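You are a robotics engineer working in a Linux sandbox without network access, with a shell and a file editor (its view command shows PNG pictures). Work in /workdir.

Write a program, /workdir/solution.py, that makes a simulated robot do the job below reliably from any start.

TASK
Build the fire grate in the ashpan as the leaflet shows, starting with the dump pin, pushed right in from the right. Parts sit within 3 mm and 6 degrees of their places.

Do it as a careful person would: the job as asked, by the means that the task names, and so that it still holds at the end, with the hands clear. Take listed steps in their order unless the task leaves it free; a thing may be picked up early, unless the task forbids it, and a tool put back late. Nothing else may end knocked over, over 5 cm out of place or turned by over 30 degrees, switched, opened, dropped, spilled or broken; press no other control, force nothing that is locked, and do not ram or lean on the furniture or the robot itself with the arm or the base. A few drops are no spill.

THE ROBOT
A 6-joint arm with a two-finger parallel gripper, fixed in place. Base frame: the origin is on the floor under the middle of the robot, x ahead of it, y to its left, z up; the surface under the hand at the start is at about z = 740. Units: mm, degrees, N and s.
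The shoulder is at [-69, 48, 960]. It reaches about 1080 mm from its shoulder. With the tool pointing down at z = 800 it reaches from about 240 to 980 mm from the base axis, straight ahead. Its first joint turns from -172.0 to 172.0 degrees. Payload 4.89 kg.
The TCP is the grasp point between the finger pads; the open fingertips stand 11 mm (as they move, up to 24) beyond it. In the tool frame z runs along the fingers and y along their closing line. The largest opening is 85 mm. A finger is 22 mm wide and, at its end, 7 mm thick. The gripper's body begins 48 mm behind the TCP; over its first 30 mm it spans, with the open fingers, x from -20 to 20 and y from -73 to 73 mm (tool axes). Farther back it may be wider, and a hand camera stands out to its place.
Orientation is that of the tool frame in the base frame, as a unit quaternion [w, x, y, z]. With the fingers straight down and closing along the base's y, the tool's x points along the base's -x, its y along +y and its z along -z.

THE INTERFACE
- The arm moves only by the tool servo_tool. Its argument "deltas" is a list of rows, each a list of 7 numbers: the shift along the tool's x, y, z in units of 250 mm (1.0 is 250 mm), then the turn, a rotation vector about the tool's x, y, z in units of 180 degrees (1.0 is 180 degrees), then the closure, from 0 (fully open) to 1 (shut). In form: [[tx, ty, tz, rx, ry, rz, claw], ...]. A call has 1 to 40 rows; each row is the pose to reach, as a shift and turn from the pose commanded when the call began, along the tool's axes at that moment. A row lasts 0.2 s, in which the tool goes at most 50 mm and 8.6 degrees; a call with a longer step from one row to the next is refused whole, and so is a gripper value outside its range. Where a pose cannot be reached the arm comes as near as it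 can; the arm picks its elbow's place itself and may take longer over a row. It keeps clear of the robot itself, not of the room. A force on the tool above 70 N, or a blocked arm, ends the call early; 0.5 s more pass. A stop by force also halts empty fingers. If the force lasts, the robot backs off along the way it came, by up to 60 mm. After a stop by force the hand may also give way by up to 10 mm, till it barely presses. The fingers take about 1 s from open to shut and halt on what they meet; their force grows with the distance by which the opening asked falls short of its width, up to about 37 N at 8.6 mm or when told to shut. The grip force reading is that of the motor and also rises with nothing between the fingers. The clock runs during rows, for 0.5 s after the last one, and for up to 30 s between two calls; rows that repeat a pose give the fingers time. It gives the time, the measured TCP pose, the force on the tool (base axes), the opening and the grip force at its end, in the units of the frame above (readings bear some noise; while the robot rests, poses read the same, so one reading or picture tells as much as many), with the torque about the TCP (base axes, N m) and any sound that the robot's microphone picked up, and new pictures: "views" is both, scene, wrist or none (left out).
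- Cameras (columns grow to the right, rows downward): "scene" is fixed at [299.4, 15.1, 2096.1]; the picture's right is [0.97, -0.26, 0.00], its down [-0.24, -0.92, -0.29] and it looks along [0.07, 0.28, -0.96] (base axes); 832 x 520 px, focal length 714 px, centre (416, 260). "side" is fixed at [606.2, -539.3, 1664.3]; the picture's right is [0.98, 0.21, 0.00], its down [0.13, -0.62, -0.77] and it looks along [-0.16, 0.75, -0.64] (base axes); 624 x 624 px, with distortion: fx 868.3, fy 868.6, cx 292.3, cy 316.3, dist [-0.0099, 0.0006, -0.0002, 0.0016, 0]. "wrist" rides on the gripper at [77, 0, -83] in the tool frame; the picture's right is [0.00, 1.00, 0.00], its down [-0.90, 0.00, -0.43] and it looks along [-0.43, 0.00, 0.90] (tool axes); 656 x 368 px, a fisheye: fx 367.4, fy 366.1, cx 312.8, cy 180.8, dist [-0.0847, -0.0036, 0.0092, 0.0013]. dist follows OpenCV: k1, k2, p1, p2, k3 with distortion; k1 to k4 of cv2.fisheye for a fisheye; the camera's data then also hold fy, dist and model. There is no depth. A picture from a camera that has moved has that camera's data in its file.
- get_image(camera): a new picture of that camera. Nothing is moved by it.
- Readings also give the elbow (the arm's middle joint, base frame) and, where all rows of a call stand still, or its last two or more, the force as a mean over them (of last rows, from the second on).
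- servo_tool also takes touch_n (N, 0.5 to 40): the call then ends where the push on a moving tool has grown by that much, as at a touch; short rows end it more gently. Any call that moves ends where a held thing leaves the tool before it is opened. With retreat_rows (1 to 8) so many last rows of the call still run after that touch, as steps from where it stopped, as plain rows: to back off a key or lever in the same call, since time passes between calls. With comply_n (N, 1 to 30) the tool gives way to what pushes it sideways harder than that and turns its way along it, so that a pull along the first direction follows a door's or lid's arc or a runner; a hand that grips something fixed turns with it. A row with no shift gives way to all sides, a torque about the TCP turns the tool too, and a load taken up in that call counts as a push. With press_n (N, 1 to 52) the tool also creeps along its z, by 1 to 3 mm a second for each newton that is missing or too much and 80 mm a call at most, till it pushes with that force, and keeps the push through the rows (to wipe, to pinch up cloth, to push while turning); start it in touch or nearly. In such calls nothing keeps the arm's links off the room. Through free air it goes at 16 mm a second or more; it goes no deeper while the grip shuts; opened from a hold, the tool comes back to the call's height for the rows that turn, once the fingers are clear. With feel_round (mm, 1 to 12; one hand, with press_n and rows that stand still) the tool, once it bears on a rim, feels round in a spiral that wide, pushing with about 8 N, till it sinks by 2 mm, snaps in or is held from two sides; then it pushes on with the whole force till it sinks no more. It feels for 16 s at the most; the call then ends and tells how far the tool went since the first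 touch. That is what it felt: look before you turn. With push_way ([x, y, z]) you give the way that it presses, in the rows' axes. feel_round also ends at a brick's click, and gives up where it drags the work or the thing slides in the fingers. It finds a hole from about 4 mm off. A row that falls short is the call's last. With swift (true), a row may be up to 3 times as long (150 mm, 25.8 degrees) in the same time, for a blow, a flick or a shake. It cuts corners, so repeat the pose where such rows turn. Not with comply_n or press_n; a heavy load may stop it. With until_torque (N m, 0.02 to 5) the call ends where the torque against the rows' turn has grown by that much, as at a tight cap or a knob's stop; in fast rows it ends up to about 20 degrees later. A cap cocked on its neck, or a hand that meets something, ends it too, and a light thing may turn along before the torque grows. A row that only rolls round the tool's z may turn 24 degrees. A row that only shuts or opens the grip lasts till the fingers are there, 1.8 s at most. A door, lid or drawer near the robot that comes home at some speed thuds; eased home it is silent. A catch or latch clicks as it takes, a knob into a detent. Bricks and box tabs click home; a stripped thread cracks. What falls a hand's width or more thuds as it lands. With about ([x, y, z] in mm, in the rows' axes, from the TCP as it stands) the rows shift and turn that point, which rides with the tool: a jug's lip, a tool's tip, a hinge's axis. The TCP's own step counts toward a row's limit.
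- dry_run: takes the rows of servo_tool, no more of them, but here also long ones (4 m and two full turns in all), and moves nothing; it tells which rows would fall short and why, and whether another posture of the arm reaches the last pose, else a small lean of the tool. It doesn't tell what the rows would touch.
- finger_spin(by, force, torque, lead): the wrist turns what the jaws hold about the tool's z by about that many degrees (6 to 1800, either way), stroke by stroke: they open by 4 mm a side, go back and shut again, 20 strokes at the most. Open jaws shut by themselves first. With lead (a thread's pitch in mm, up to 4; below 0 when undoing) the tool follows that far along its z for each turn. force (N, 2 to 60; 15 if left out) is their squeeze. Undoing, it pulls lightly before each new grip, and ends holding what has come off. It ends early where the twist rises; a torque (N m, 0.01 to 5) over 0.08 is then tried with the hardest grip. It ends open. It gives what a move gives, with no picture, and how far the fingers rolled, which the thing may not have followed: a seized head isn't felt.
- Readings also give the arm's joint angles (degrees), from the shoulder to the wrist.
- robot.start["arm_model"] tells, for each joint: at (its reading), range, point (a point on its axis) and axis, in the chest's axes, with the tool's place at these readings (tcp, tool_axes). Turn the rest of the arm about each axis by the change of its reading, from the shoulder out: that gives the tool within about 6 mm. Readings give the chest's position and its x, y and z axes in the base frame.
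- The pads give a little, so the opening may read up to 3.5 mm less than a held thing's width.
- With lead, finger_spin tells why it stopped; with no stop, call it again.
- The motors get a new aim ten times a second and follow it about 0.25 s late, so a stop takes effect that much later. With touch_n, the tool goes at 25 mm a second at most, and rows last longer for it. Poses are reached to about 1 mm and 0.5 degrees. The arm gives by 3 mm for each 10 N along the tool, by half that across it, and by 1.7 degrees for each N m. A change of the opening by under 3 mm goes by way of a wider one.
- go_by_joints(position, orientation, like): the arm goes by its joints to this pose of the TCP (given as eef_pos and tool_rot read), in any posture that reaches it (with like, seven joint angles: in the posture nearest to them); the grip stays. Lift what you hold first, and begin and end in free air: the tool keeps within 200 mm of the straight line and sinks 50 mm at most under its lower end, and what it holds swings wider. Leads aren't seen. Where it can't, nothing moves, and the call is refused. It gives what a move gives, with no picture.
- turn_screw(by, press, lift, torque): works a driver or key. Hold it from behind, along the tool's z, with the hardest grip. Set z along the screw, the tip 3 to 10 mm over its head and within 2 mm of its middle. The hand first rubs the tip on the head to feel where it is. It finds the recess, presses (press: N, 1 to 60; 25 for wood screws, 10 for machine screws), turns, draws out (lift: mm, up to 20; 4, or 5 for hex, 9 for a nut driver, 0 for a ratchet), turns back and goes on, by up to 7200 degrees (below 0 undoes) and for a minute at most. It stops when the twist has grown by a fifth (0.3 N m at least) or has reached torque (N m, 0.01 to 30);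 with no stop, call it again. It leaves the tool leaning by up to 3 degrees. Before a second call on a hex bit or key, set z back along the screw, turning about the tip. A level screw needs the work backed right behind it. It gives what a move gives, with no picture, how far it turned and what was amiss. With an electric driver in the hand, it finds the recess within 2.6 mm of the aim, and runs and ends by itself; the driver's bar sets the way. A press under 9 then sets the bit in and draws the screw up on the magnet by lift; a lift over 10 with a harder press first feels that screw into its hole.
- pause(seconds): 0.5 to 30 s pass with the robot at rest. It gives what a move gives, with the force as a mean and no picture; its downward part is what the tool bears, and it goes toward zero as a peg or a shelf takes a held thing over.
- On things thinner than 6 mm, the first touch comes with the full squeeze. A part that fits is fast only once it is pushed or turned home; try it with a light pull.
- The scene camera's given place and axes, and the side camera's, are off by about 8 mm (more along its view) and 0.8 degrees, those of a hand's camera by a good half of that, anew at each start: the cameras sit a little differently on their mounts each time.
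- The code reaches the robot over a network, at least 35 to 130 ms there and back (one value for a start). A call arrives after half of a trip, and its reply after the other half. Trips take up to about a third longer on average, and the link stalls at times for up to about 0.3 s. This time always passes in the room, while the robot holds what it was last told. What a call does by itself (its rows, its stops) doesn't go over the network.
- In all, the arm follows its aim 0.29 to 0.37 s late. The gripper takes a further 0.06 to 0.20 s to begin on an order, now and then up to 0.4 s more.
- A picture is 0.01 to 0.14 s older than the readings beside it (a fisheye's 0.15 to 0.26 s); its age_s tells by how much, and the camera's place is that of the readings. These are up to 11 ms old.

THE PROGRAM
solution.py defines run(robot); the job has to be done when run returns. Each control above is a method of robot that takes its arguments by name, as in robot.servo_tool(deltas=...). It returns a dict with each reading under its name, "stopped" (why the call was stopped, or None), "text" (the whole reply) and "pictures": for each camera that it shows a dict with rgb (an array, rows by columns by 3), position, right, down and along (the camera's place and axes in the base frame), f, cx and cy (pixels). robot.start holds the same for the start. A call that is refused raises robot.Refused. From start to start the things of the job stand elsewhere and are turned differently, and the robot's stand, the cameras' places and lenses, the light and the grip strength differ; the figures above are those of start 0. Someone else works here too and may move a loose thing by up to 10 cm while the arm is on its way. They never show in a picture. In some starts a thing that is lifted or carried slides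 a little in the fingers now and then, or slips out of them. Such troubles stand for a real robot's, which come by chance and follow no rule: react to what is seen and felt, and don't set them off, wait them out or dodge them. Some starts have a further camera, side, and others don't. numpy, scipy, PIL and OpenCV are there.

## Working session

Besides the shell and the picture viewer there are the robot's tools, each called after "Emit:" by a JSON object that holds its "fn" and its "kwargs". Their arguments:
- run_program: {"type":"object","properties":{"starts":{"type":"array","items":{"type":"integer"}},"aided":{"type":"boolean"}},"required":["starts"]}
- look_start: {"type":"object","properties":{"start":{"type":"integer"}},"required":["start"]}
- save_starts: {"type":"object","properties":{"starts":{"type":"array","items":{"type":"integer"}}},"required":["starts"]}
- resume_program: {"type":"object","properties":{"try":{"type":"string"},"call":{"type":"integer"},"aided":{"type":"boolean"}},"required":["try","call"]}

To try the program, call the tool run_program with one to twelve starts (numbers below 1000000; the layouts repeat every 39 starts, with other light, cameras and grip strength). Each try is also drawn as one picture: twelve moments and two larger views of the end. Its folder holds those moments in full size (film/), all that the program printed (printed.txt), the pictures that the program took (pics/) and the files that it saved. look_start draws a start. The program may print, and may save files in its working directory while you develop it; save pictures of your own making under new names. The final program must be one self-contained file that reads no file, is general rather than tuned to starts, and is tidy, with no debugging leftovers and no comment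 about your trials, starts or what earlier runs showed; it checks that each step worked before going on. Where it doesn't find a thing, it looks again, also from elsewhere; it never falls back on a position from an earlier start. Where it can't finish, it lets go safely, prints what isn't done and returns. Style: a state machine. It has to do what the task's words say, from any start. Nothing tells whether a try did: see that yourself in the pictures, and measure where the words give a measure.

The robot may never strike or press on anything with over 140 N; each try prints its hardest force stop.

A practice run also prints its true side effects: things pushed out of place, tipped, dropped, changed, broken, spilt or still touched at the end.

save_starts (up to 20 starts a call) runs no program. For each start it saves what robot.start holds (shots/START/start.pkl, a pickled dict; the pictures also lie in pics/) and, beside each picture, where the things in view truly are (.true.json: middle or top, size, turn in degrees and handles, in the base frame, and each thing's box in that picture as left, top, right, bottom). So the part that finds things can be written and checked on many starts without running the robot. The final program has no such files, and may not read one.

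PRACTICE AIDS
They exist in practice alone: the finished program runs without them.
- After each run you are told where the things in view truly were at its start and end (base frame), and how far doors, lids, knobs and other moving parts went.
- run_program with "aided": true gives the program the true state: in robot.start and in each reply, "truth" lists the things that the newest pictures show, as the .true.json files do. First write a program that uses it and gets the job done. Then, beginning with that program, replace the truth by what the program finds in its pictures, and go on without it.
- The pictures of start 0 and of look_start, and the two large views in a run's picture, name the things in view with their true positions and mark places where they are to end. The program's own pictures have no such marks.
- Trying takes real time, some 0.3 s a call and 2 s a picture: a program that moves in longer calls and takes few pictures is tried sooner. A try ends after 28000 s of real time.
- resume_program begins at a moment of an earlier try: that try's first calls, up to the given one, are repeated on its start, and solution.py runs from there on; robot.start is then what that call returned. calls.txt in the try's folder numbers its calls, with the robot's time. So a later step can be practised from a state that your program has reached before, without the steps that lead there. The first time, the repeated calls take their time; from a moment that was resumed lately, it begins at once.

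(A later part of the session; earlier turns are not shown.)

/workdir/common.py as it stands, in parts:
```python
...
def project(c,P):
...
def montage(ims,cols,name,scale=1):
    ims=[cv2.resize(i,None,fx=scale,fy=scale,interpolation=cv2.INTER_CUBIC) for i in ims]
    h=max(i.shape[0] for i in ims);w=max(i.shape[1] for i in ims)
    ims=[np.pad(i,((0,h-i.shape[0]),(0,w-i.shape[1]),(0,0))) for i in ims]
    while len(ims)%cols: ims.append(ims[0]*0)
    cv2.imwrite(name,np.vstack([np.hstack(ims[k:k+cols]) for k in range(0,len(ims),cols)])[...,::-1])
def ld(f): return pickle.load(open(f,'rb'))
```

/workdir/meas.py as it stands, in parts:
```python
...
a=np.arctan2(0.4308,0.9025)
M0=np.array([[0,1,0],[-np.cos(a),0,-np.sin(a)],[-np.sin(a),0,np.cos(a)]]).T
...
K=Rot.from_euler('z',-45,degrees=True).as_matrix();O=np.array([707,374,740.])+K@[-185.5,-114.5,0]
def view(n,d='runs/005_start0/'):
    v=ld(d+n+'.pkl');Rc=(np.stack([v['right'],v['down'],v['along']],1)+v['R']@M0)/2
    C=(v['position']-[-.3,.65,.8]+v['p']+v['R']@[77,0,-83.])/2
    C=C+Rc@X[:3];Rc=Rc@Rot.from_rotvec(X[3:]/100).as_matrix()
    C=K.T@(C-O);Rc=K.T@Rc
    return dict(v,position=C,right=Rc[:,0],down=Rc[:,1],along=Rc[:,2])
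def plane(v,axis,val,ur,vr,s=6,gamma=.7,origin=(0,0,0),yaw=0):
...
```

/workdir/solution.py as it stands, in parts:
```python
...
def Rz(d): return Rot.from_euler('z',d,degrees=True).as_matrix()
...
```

View /workdir/v/a.png

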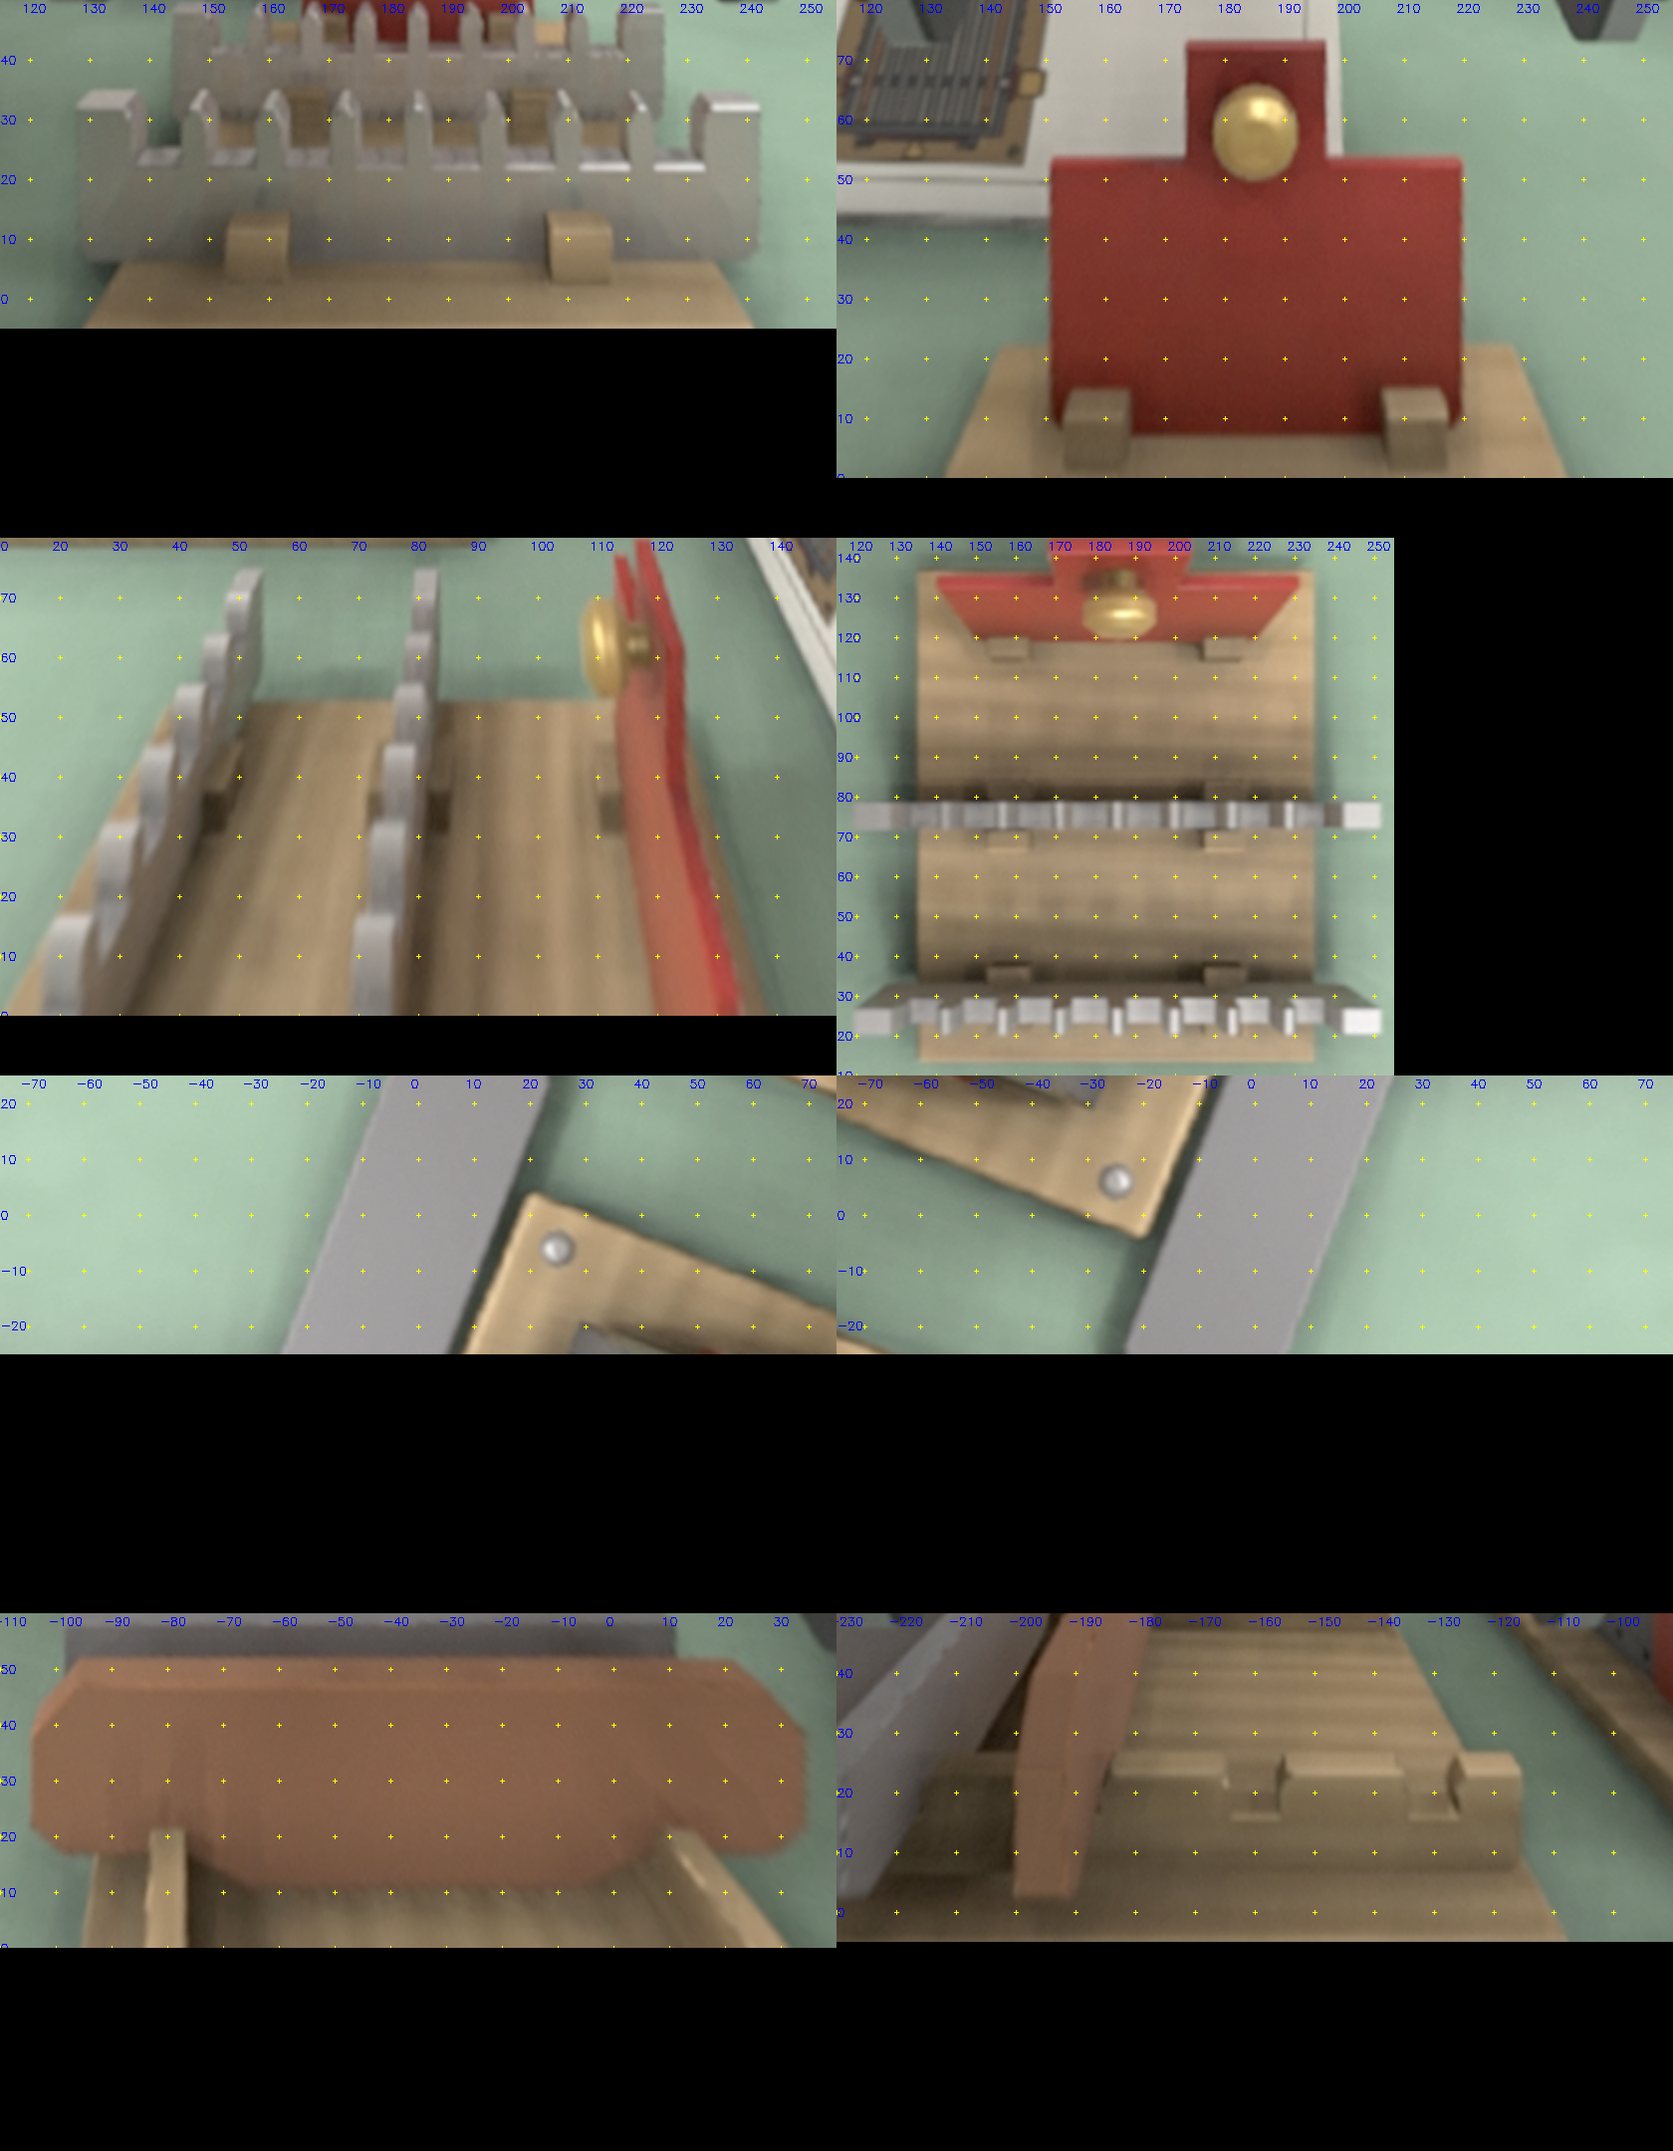

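```bash
cd /workdir; python3 - <<'E'
from meas import *
b=K.T@(np.array([371,391,740])-O); ar=K.T@(np.array([83,602,740])-O); pn=K.T@(np.array([585,249,740])-O)
montage([plane(view('b0'),'z',7,(-80,80),(-25,25),5.6,origin=b,yaw=0),plane(view('d2'),'z',8,(-80,80),(-25,25),5.6,origin=pn,yaw=35),
plane(view('a1'),'y',-17,(-80,80),(-5,55),5.6,origin=ar,yaw=131-180),plane(view('a3'),'z',38,(-80,80),(-30,30),5.6,origin=ar,yaw=131-180),
plane(view('a3'),'z',3,(-80,80),(-30,30),5.6,origin=ar,yaw=131-180),plane(view('a0'),'z',3,(-80,80),(-30,30),5.6,origin=ar,yaw=131-180),
plane(view('a2'),'x',57,(-40,40),(-10,55),5.6,origin=ar,yaw=131-180),plane(view('d0'),'y',-115,(100,260),(-5,55),5.6),
plane(view('d2'),'z',4,(100,260),(-135,-75),5.6),plane(view('r2'),'y',-83,(-390,-230),(-5,55),5.6)],2,'v/a.png')
E
```

```text
(no output)
```

View /workdir/v/a.png

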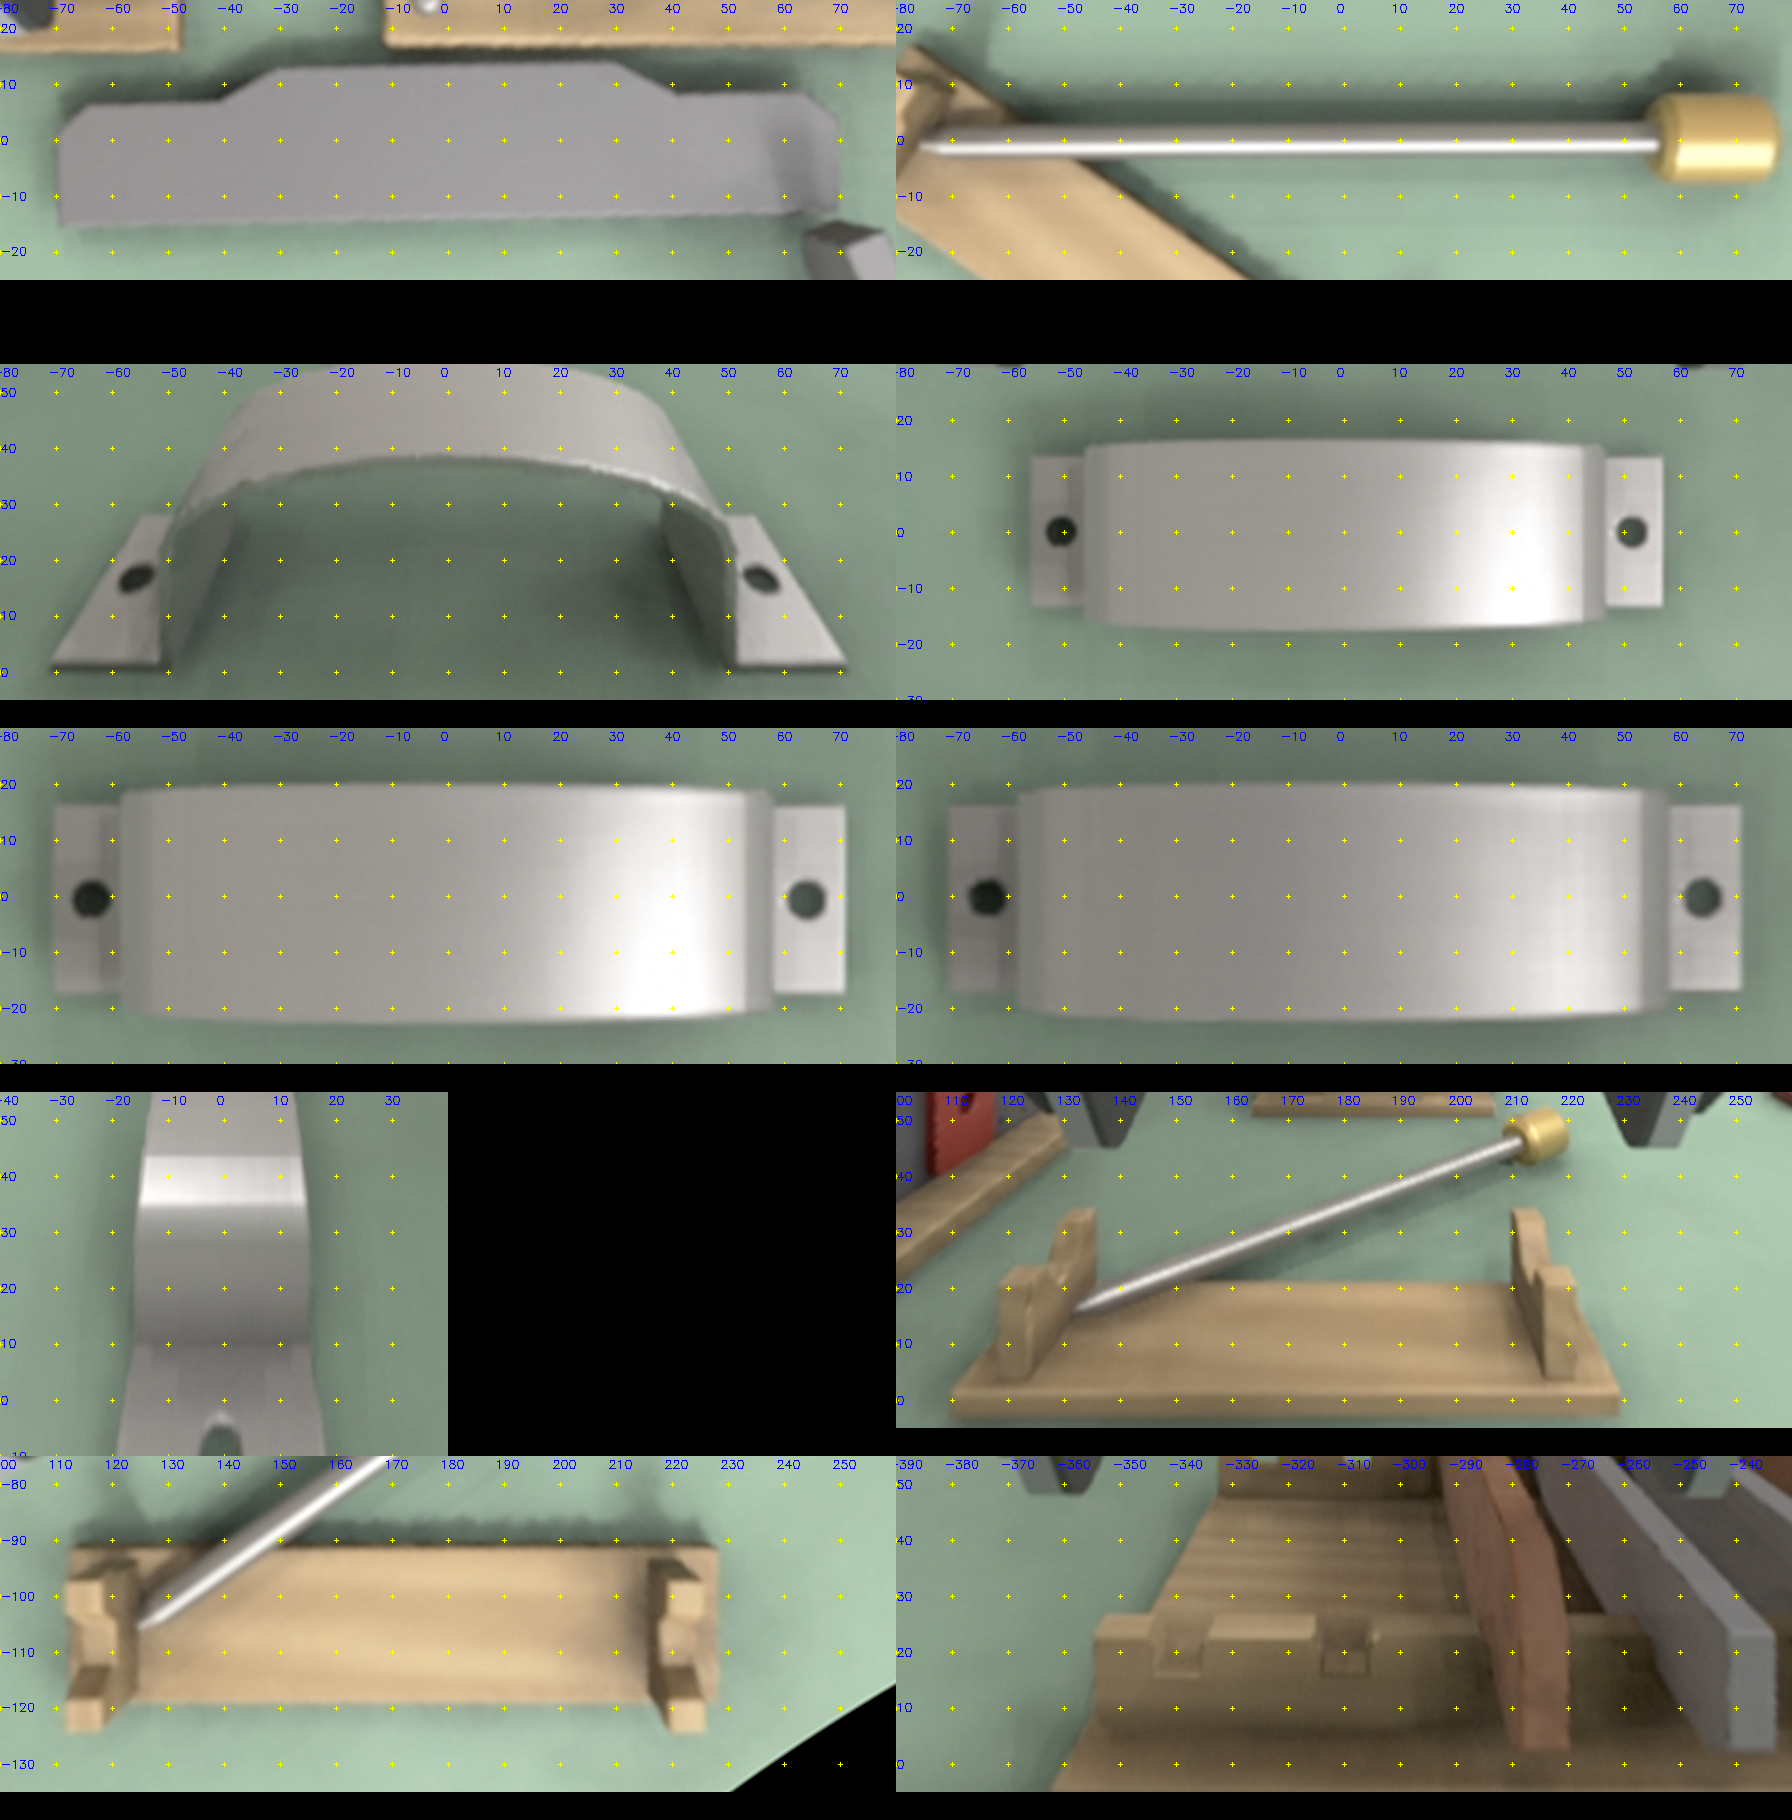

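```bash
cd /workdir; mkdir -p src; cat > src/a_geom.py <<'E'
"""Builds the fire grate in its ashpan, in the order of the leaflet.

The work is planned in the kit's frame: the origin lies on the table under the middle of the
ashpan, x points to its right, y to its back and z up. Units are mm, degrees and N.
"""
import itertools
from dataclasses import dataclass, field
from functools import cached_property

import cv2
import numpy as np
from scipy.spatial.transform import Rotation

# ---------------------------------------------------------------------------------- geometry

X, Y, Z = np.eye(3)


def turn(axis, degrees):
    return Rotation.from_rotvec(np.asarray(axis, float) * degrees, degrees=True).as_matrix()


def pose(position=(0, 0, 0), rotation=np.eye(3)):
    matrix = np.eye(4)
    matrix[:3, :3], matrix[:3, 3] = rotation, position
    return matrix


def inverse(matrix):
    return pose(-matrix[:3, :3].T @ matrix[:3, 3], matrix[:3, :3].T)


def apply(matrix, points):
    return np.asarray(points, float) @ matrix[:3, :3].T + matrix[:3, 3]


def shifted(matrix, shift):
    return pose(shift) @ matrix


def twisted(matrix, twist):
    """The pose after a shift and a rotation vector, both along its own axes."""
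    return matrix @ pose(twist[:3], Rotation.from_rotvec(twist[3:], degrees=True).as_matrix())


def twist_between(first, second):
    step = inverse(first) @ second
    return np.r_[step[:3, 3], Rotation.from_matrix(step[:3, :3]).as_rotvec(degrees=True)]


def length(vectors):
    return np.linalg.norm(vectors, axis=-1)


def unit(vectors):
    return vectors / np.maximum(length(vectors), 1e-9)[..., None]


def dot(first, second):
    return np.sum(first * second, axis=-1)


def heading(vector):
    return np.degrees(np.arctan2(vector[1], vector[0]))


def wrapped(degrees):
    return (degrees + 180.0) % 360.0 - 180.0


class Prism:
    """A polygon drawn out along one axis; its corners are given in the other two axes."""

    def __init__(self, corners, axis, low, high, colour=None):
        corners = np.array(corners, float)
        following = np.roll(corners, -1, 0)
        if np.sum(corners[:, 0] * following[:, 1] - corners[:, 1] * following[:, 0]) < 0:
            corners = corners[::-1]
        self.corners, self.sides = corners, np.roll(corners, -1, 0) - corners
        self.axis, self.plane, self.colour = axis, [k for k in range(3) if k != axis], colour
        self.low = self.lift(corners.min(0), min(low, high))
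        self.high = self.lift(corners.max(0), max(low, high))
        self.is_box = len(corners) == 4 and not self.sides.prod(1).any()

    def lift(self, flat, height):
        points = np.empty(np.shape(flat)[:-1] + (3,))
        points[..., self.plane], points[..., self.axis] = flat, height
        return points

    def encloses(self, flat):
        offset = flat[:, None] - self.corners
        spans = (offset[..., 1] < 0) != (offset[..., 1] < self.sides[:, 1])
        side = offset[..., 0] * self.sides[:, 1] - offset[..., 1] * self.sides[:, 0]
        return (spans & (side * self.sides[:, 1] < 0)).sum(1) % 2 == 1

    def distance(self, points):
        """Signed distance of points; beyond 15 mm it is that of the bounding box."""
        beyond = np.maximum(self.low - points, points - self.high)
        result = length(np.maximum(beyond, 0)) + np.minimum(beyond.max(1), 0)
        near = result < 15
        if not self.is_box and near.any():
            flat = points[near][:, self.plane]
            offset = flat[:, None] - self.corners
            share = np.clip(dot(offset, self.sides) / dot(self.sides, self.sides), 0, 1)
            across = length(offset - share[..., None] * self.sides).min(1)
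            both = np.c_[np.where(self.encloses(flat), -across, across), beyond[near, self.axis]]
            result[near] = length(np.maximum(both, 0)) + np.minimum(both.max(1), 0)
        return result

    def entry(self, origin, rays):
        """The multiple of each ray at which it enters the prism, or infinity."""
        first, second = (self.low - origin) / rays, (self.high - origin) / rays
        start = np.maximum(np.minimum(first, second).max(1), 0)
        end = np.maximum(first, second).min(1)
        result = np.where(start < end, start, np.inf)
        hit = start < end
        if not self.is_box and hit.any():
            start, end, flat = start[hit], end[hit], rays[hit][:, self.plane]
            offset = self.corners - origin[self.plane]
            cross = flat[:, :1] * self.sides[:, 1] - flat[:, 1:] * self.sides[:, 0] + 1e-12
            at = (offset[:, 0] * self.sides[:, 1] - offset[:, 1] * self.sides[:, 0]) / cross
            share = (offset[:, 0] * flat[:, 1:] - offset[:, 1] * flat[:, :1]) / cross
            valid = (share >= 0) & (share <= 1) & (at >= start[:, None]) & (at <= end[:, None])
            inside = self.encloses(origin[self.plane] + flat * (start[:, None] + 1e-6))
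            result[hit] = np.where(inside, start, np.where(valid, at, np.inf).min(1))
        return result

    def edges(self, step):
        """Rows of point, tangent and the normals of the two faces that meet there."""
        along = np.eye(3)[self.axis]
        low, high = self.low[self.axis], self.high[self.axis]
        tangents = self.lift(unit(self.sides), 0)
        normals = self.lift(unit(self.sides)[:, ::-1] * (1, -1), 0)
        rows = []
        for k, corner in enumerate(self.corners):
            for share in spread(length(self.sides[k]), step):
                flat = corner + share * self.sides[k]
                rows.append((self.lift(flat, low), tangents[k], normals[k], -along))
                rows.append((self.lift(flat, high), tangents[k], normals[k], along))
            for share in spread(high - low, step):
                point = self.lift(corner, low + share * (high - low))
                rows.append((point, along, normals[k - 1], normals[k]))
        return np.array(rows)

    def skin(self, step):
        """Points on the surface, no farther apart than about the step."""
        low, high = self.low[self.axis], self.high[self.axis]
        rim = np.array([corner + share * side for corner, side in zip(self.corners, self.sides)
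                        for share in np.arange(0, 1, step / max(length(side), step))])
        grid = lattice(self.low[self.plane], self.high[self.plane], step)
        caps = grid[self.encloses(grid)]
        heights = np.linspace(low, high, int(np.ceil((high - low) / step)) + 1)
        return np.vstack([self.lift(rim, height) for height in heights]
                         + [self.lift(caps, low), self.lift(caps, high)])


def spread(span, step):
    """Evenly spaced shares of a span, none if it is too short to be seen."""
    count = max(round(span / step), 1) if span > 2 else 0
    return (np.arange(count) + 0.5) / max(count, 1)


def lattice(low, high, step):
    axes = [a + (b - a) * spread(max(b - a, 3), step) for a, b in zip(low, high)]
    return np.stack(np.meshgrid(*axes), -1).reshape(-1, len(axes))


def box(xs, ys, zs, colour=None):
    return Prism([(xs[0], ys[0]), (xs[1], ys[0]), (xs[1], ys[1]), (xs[0], ys[1])], 2, *zs, colour)


def circle(centre, radius, count=16):
    angles = 2 * np.pi * np.arange(count) / count
    return np.c_[np.cos(angles), np.sin(angles)] * radius + centre


def mirrored(half):
    return list(half) + [(-u, v) for u, v in reversed(half) if u]


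class Shape:
    """A union of prisms, with the rims of its holes and its rods as further edges."""

    def __init__(self, prisms, holes=(), rods=(), step=4.0):
        self.prisms, self.holes, self.rods, self.step = prisms, holes, rods, step
        self.low = np.min([prism.low for prism in prisms], 0)
        self.high = np.max([prism.high for prism in prisms], 0)
        self.bounds = box(*zip(self.low, self.high))

    def distance(self, points):
        result = self.bounds.distance(points)
        near = result < 15
        if near.any():
            result[near] = np.min([prism.distance(points[near]) for prism in self.prisms], 0)
        return result

    def entry(self, origin, rays):
        rays = rays + 1e-9
        result = self.bounds.entry(origin, rays)
        hit = np.isfinite(result)
        if hit.any():
            result[hit] = np.min([prism.entry(origin, rays[hit]) for prism in self.prisms], 0)
        return result

    @cached_property
    def skin(self):
        return np.vstack([prism.skin(self.step) for prism in self.prisms])

    @cached_property
    def edges(self):
        """Rows of point, tangent and two face normals, without the seams between prisms."""
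        rows = []
        for prism in self.prisms:
            edges = prism.edges(self.step)
            point, _, first, second = edges.transpose(1, 0, 2)
            a, b, c = (np.zeros(len(edges), bool) for _ in range(3))
            for other in self.prisms:
                if other is not prism:
                    a |= other.distance(point + 0.2 * (first - second)) < 0
                    b |= other.distance(point + 0.2 * (second - first)) < 0
                    c |= other.distance(point + 0.2 * (first + second)) < 0
            edges[a & c, 2] *= -1
            edges[b & c, 3] *= -1
            rows.append(edges[~(a | b | c) | (c & (a != b))])
        for centre, normal, radius in self.holes:
            for u, v in circle((0, 0), 1, 12):
                outward = u * np.roll(normal, 1) + v * np.roll(normal, 2)
                rows.append([(centre + radius * outward, np.cross(normal, outward), normal, -outward)])
        return np.vstack(rows)


@dataclass(eq=False)
class Body:
    """A shape at a pose."""
    shape: Shape
    pose: np.ndarray = field(default_factory=pose)

    def distance(self, points):
        return self.shape.distance(apply(inverse(self.pose), points))

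    def entry(self, origin, rays):
        return self.shape.entry(apply(inverse(self.pose), origin), rays @ self.pose[:3, :3])

    @property
    def skin(self):
        return apply(self.pose, self.shape.skin)


E
cat > fitgeo.py <<'E'
exec(open('src/a_geom.py').read())
from meas import *
import meas,os
from scipy.optimize import least_squares
X=np.eye(3)[0]
def fixtures(p):
    g=lambda k:p[k]
    W,Wi,L,Li,H,B,F=[p[k] for k in 'W Wi L Li H B F'.split()]
    S,s=p['S'],p['s']
    side=[(-L,B),(L,B),(L,H),(S+5.5,H),(S+s,H-4),(S+s,30),(S-s,30),(S-s,H-4),(S-5.5,H),(-S+5.5,H),(-S+s,H-4),(-S+s,18),(-S-s,18),(-S-s,H-4),(-S-5.5,H),(-L,H)]
    pr=[box((-g('bx'),g('bx')),(g('by0'),g('by1')),(0,B)),box((-Wi,Wi),(-Li,Li),(B,F)),box((-Wi,Wi),(Li,L),(B,H)),
        box((-Wi,Wi),(-L,-Li),(B,g('o0'))),box((-Wi,Wi),(-L,-Li),(g('o1'),H))]
    holes=[]
    for k in (-1,1):
        pr+=[Prism(side,0,k*Wi,k*W),box((k*g('ox'),k*Wi),(-L,-Li),(g('o0'),g('o1'))),box((k*W,k*g('rx')),(-S-g('ry'),-S+g('ry')),(g('r0'),g('r1'))),
             box((k*W,k*g('kx')),(g('ky0'),g('ky1')),(g('k0'),g('k1'))),Prism(circle((k*g('px'),g('py')),g('pr')),2,g('k1'),g('ph')),
             box((k*g('gx0'),k*g('gx1')),(g('gy0'),g('gy1')),(B,g('gz'))),box((k*g('gxi'),k*g('gx1')),(g('gy1'),-L),(B,g('gz')))]
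        holes.append((np.array([k*g('rx'),g('hy'),g('hz')]),k*X,g('hr')))
    pan=Shape(pr,holes)
    rx,ry=g('RX'),g('RY')
    top=[(rx+g('rl'),g('RB')),(rx+g('rl'),g('rh'))]
    for i in range(8):
        c=rx+105-30*i;top+=[(c+5.5,g('rh')),(c+4.2,g('rh')-3),(c+4.2,16),(c-4.2,16),(c-4.2,g('rh')-3),(c-5.5,g('rh'))]
    top+=[(rx-g('rl'),g('rh')),(rx-g('rl'),g('RB'))]
    rack=Shape([box((rx-g('RW'),rx+g('RW')),(ry-g('RL'),ry+g('RL')),(0,g('RB')))]+[Prism(top,1,ry+k*g('ra'),ry+k*g('rb')) for k in (-1,1)])
    st=Shape([box((g('sx0'),g('sx1')),(g('sy0'),g('sy1')),(0,g('sz')))])
    cr=Shape([box((g('cx0'),g('cx1')),(g('cy0'),g('cy1')),(0,g('cz')))]+[box((c-3,c+3),(g('cpy0'),g('cpy1')),(g('cz'),g('cph'))) for c in (g('cp0'),g('cp1'))])
    return [pan,rack,st,cr]
P=dict(W=58,Wi=52,L=77.5,Li=71.5,H=58,B=9,F=11,S=45,s=3.4,bx=75,by0=-94,by1=82,o0=17,o1=42,ox=27,rx=61.5,ry=12,r0=10,r1=56,kx=70.5,ky0=38,ky1=62,k0=12,k1=57.5,px=64,py=50,pr=2.7,ph=70,gx0=29,gx1=42,gxi=36,gy0=-85,gy1=-82,gz=50,hy=-45,hz=27,hr=3.5,
 RX=-235,RY=-35,RW=120,RL=58,RB=6,ra=42,rb=48,rl=119,rh=24,sx0=135,sx1=235,sy0=14,sy1=137,sz=6,cx0=112,cx1=228,cy0=-119,cy1=-91,cz=4,cp0=120,cp1=220,cpy0=-117,cpy1=-93,cph=24,
 X0=0,Y0=0,Z0=0,YAW=0,m0=0,m1=0,m2=0,m3=0,m4=0,m5=0)
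names=[os.path.basename(f)[:-4] for f in sorted(glob.glob('runs/005_start0/[pcdrb][0-9]*.pkl'))]
V=[view(n) for n in names]
def cam(v,p):
    R=np.stack([v['right'],v['down'],v['along']],1);C=v['position']+R@[p['m0'],p['m1'],p['m2']];R=R@Rot.from_rotvec([p['m3'],p['m4'],p['m5']],degrees=True).as_matrix()
    T=turn(Z,p['YAW']).T;C=T@(C-[p['X0'],p['Y0'],p['Z0']]);R=T@R
    return dict(v,position=C,right=R[:,0],down=R[:,1],along=R[:,2])
fm=(ld('runs/005_start0/g0.pkl')['rgb'].max(2)<85).astype(np.uint8);fm=cv2.dilate(fm,np.ones((15,15)))
def measure(v,sh,R):
    E=np.vstack([s.edges for s in sh]);C=v['position'];pt,t,n1,n2=E.transpose(1,0,2);d=unit(C-pt)
    f1,f2=dot(n1,d),dot(n2,d)
    ok=((f1*f2<0)|((f1>0)&(f2>0)&(dot(n1,n2)<.7)))&(length(np.cross(d,t))>.3)&(pt[:,2]>.1)&(abs(f1)>.1)&(abs(f2)>.1)
    q=pt+.3*(n1+n2)
    for s in sh: ok&=s.entry(C,q-C)>1
    uv=project(v,pt);ok&=(uv[:,0]>25)&(uv[:,0]<620)&(uv[:,1]>8)&(uv[:,1]<360)&((pt-C)@v['along']>0)
    ok[ok]&=fm[uv[ok,1].astype(int),uv[ok,0].astype(int)]==0
    pt,t,d,uv=pt[ok],t[ok],d[ok],uv[ok];D=length(C-pt)/367
    m=unit(np.cross(d,t));dn=project(v,pt+m*D[:,None])-uv;dt=unit(project(v,pt+t*.1)-uv)
    k=np.arange(-R-1,R+1.01,.5);im=cv2.GaussianBlur(v['rgb'].astype(np.float32),(0,0),.6);pr=0
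    for a in (-2,-1,0,1,2):
        g=(uv[:,None]+dn[:,None]*k[:,None]+dt[:,None]*a).astype(np.float32);pr=pr+cv2.remap(im,g[...,0],g[...,1],cv2.INTER_CUBIC)/5
    G=length(pr[:,2:]-pr[:,:-2]);k=k[1:-1];pk=(G[:,1:-1]>G[:,2:])&(G[:,1:-1]>=G[:,:-2])&(G[:,1:-1]>5)
    sc=pk*np.sqrt(G[:,1:-1])*np.exp(-k[1:-1]**2/R**2);i=sc.argmax(1)+1;r=np.arange(len(i));good=sc.max(1)>0
    a,b,c=G[r,i-1],G[r,i],G[r,i+1];off=k[i]+.25*(a-c)/(a-2*b+c-1e-9)
    return pt[good],m[good],D[good],off[good],b[good],uv[good],dn[good],t[good]
from scipy.spatial import cKDTree
keys=[k for k in P if k not in ('cph',)]+['cph']
def raw(sh):
    out=[]
    for s in sh:
        for pr in s.prisms: out.append(np.r_[pr.lift(pr.corners,pr.low[pr.axis]),pr.lift(pr.corners,pr.high[pr.axis])])
    return out
if __name__=='__main__':
  for it,R in enumerate((5,4,3,2,2,1.5,1.5)):
    sh=fixtures(P);ms=[measure(cam(v,P),sh,R) for v in V]
    E0=np.vstack([s.edges for s in sh]);tr=cKDTree(E0[:,0]);ids=[tr.query(m[0])[1] for m in ms]
    J=[]
    for k in keys:
        Q=dict(P);Q[k]+=1e-3
        if k[0]=='m' or k in('X0','Y0','Z0','YAW'):
            col=[]
            for v,m in zip(V,ms):
                a,b=cam(v,P),cam(v,Q);Ra=np.stack([a['right'],a['down'],a['along']],1);Rb=np.stack([b['right'],b['down'],b['along']],1)
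                col.append(dot((m[0]-b['position'])@Rb@Ra.T+a['position']-m[0],m[1])/m[2]/1e-3)
        else:
            E1=np.vstack([s.edges for s in fixtures(Q)])[:,0];dd,j=cKDTree(E1).query(E0[:,0]);dE=(E1[j]-E0[:,0])*(dd<.01)[:,None]
            col=[dot(dE[i],m[1])/m[2]/1e-3 for i,m in zip(ids,ms)]
        J.append(np.concatenate(col))
    J=np.array(J).T;r=np.concatenate([m[3] for m in ms]);w0=np.minimum(np.concatenate([m[4] for m in ms])/20,1);x=np.zeros(len(keys))
    for _ in range(8):
        w=w0/(1+((r-J@x)/(R/3))**2)**2;A=(J*w[:,None]).T@J+np.diag([1e6 if k=='Z0' else 1 for k in keys]);x=np.linalg.solve(A,(J*w[:,None]).T@r)
    for k,d in zip(keys,x):P[k]+=d
    print(it,len(r),np.median(abs(r-J@x)))
  print({k:round(float(v),2) for k,v in P.items()})
  pickle.dump(P,open('geoP.pkl','wb'))
  ims=[]
  for n in ('p01','p08','p02','r3'):
    v=cam(V[names.index(n)],P);m=measure(v,fixtures(P),1.5);im=cv2.resize((255*(v['rgb']/255)**.7).astype(np.uint8),None,fx=1.4,fy=1.4)
    for u in m[5]:cv2.circle(im,tuple(((u+.5)*1.4-.5).round().astype(int).tolist()),1,(255,255,0),-1)
    ims.append(im)
  montage(ims,2,'v/a.png')
E
time python3 fitgeo.py
```

```text
0 9816 0.46863156781561793
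1 9433 0.38667606982446645
2 9238 0.36368437914409824
3 8986 0.34670643914539007
4 9006 0.3472921468579797
5 8708 0.3308233388734302
6 8669 0.327623168755895
{'W': 57.91, 'Wi': 52.02, 'L': 77.34, 'Li': 71.51, 'H': 57.89, 'B': 7.24, 'F': 10.69, 'S': 44.84, 's': 3.31, 'bx': 75.87, 'by0': -93.76, 'by1': 80.81, 'o0': 16.68, 'o1': 41.41, 'ox': 27.25, 'rx': 61.79, 'ry': 11.91, 'r0': 10.53, 'r1': 55.8, 'kx': 70.87, 'ky0': 38.34, 'ky1': 62.08, 'k0': 12.06, 'k1': 57.41, 'px': 64.07, 'py': 50.26, 'pr': 2.9, 'ph': 70.0, 'gx0': 29.09, 'gx1': 42.02, 'gxi': 35.59, 'gy0': -84.55, 'gy1': -81.39, 'gz': 49.04, 'hy': -44.89, 'hz': 27.9, 'hr': 3.17, 'RX': -235.04, 'RY': -34.98, 'RW': 121.94, 'RL': 59.98, 'RB': 5.38, 'ra': 41.98, 'rb': 47.96, 'rl': 119.92, 'rh': 22.83, 'sx0': 135.13, 'sx1': 234.78, 'sy0': 13.31, 'sy1': 136.88, 'sz': 5.44, 'cx0': 112.09, 'cx1': 227.79, 'cy0': -118.74, 'cy1': -91.11, 'cz': 4.57, 'cp0': 122.0, 'cp1': 218.04, 'cpy0': -116.61, 'cpy1': -93.1, 'cph': 21.74, 'X0': 0.14, 'Y0': -0.05, 'Z0': -0.0, 'YAW': -0.03, 'm0': -0.06, 'm1': -0.04, 'm2': -0.04, 'm3': -0.01, 'm4': 0.02, 'm5': 0.04}
real	0m25.384s
user	0m26.131s
sys	0m0.152s
```

View /workdir/v/a.png

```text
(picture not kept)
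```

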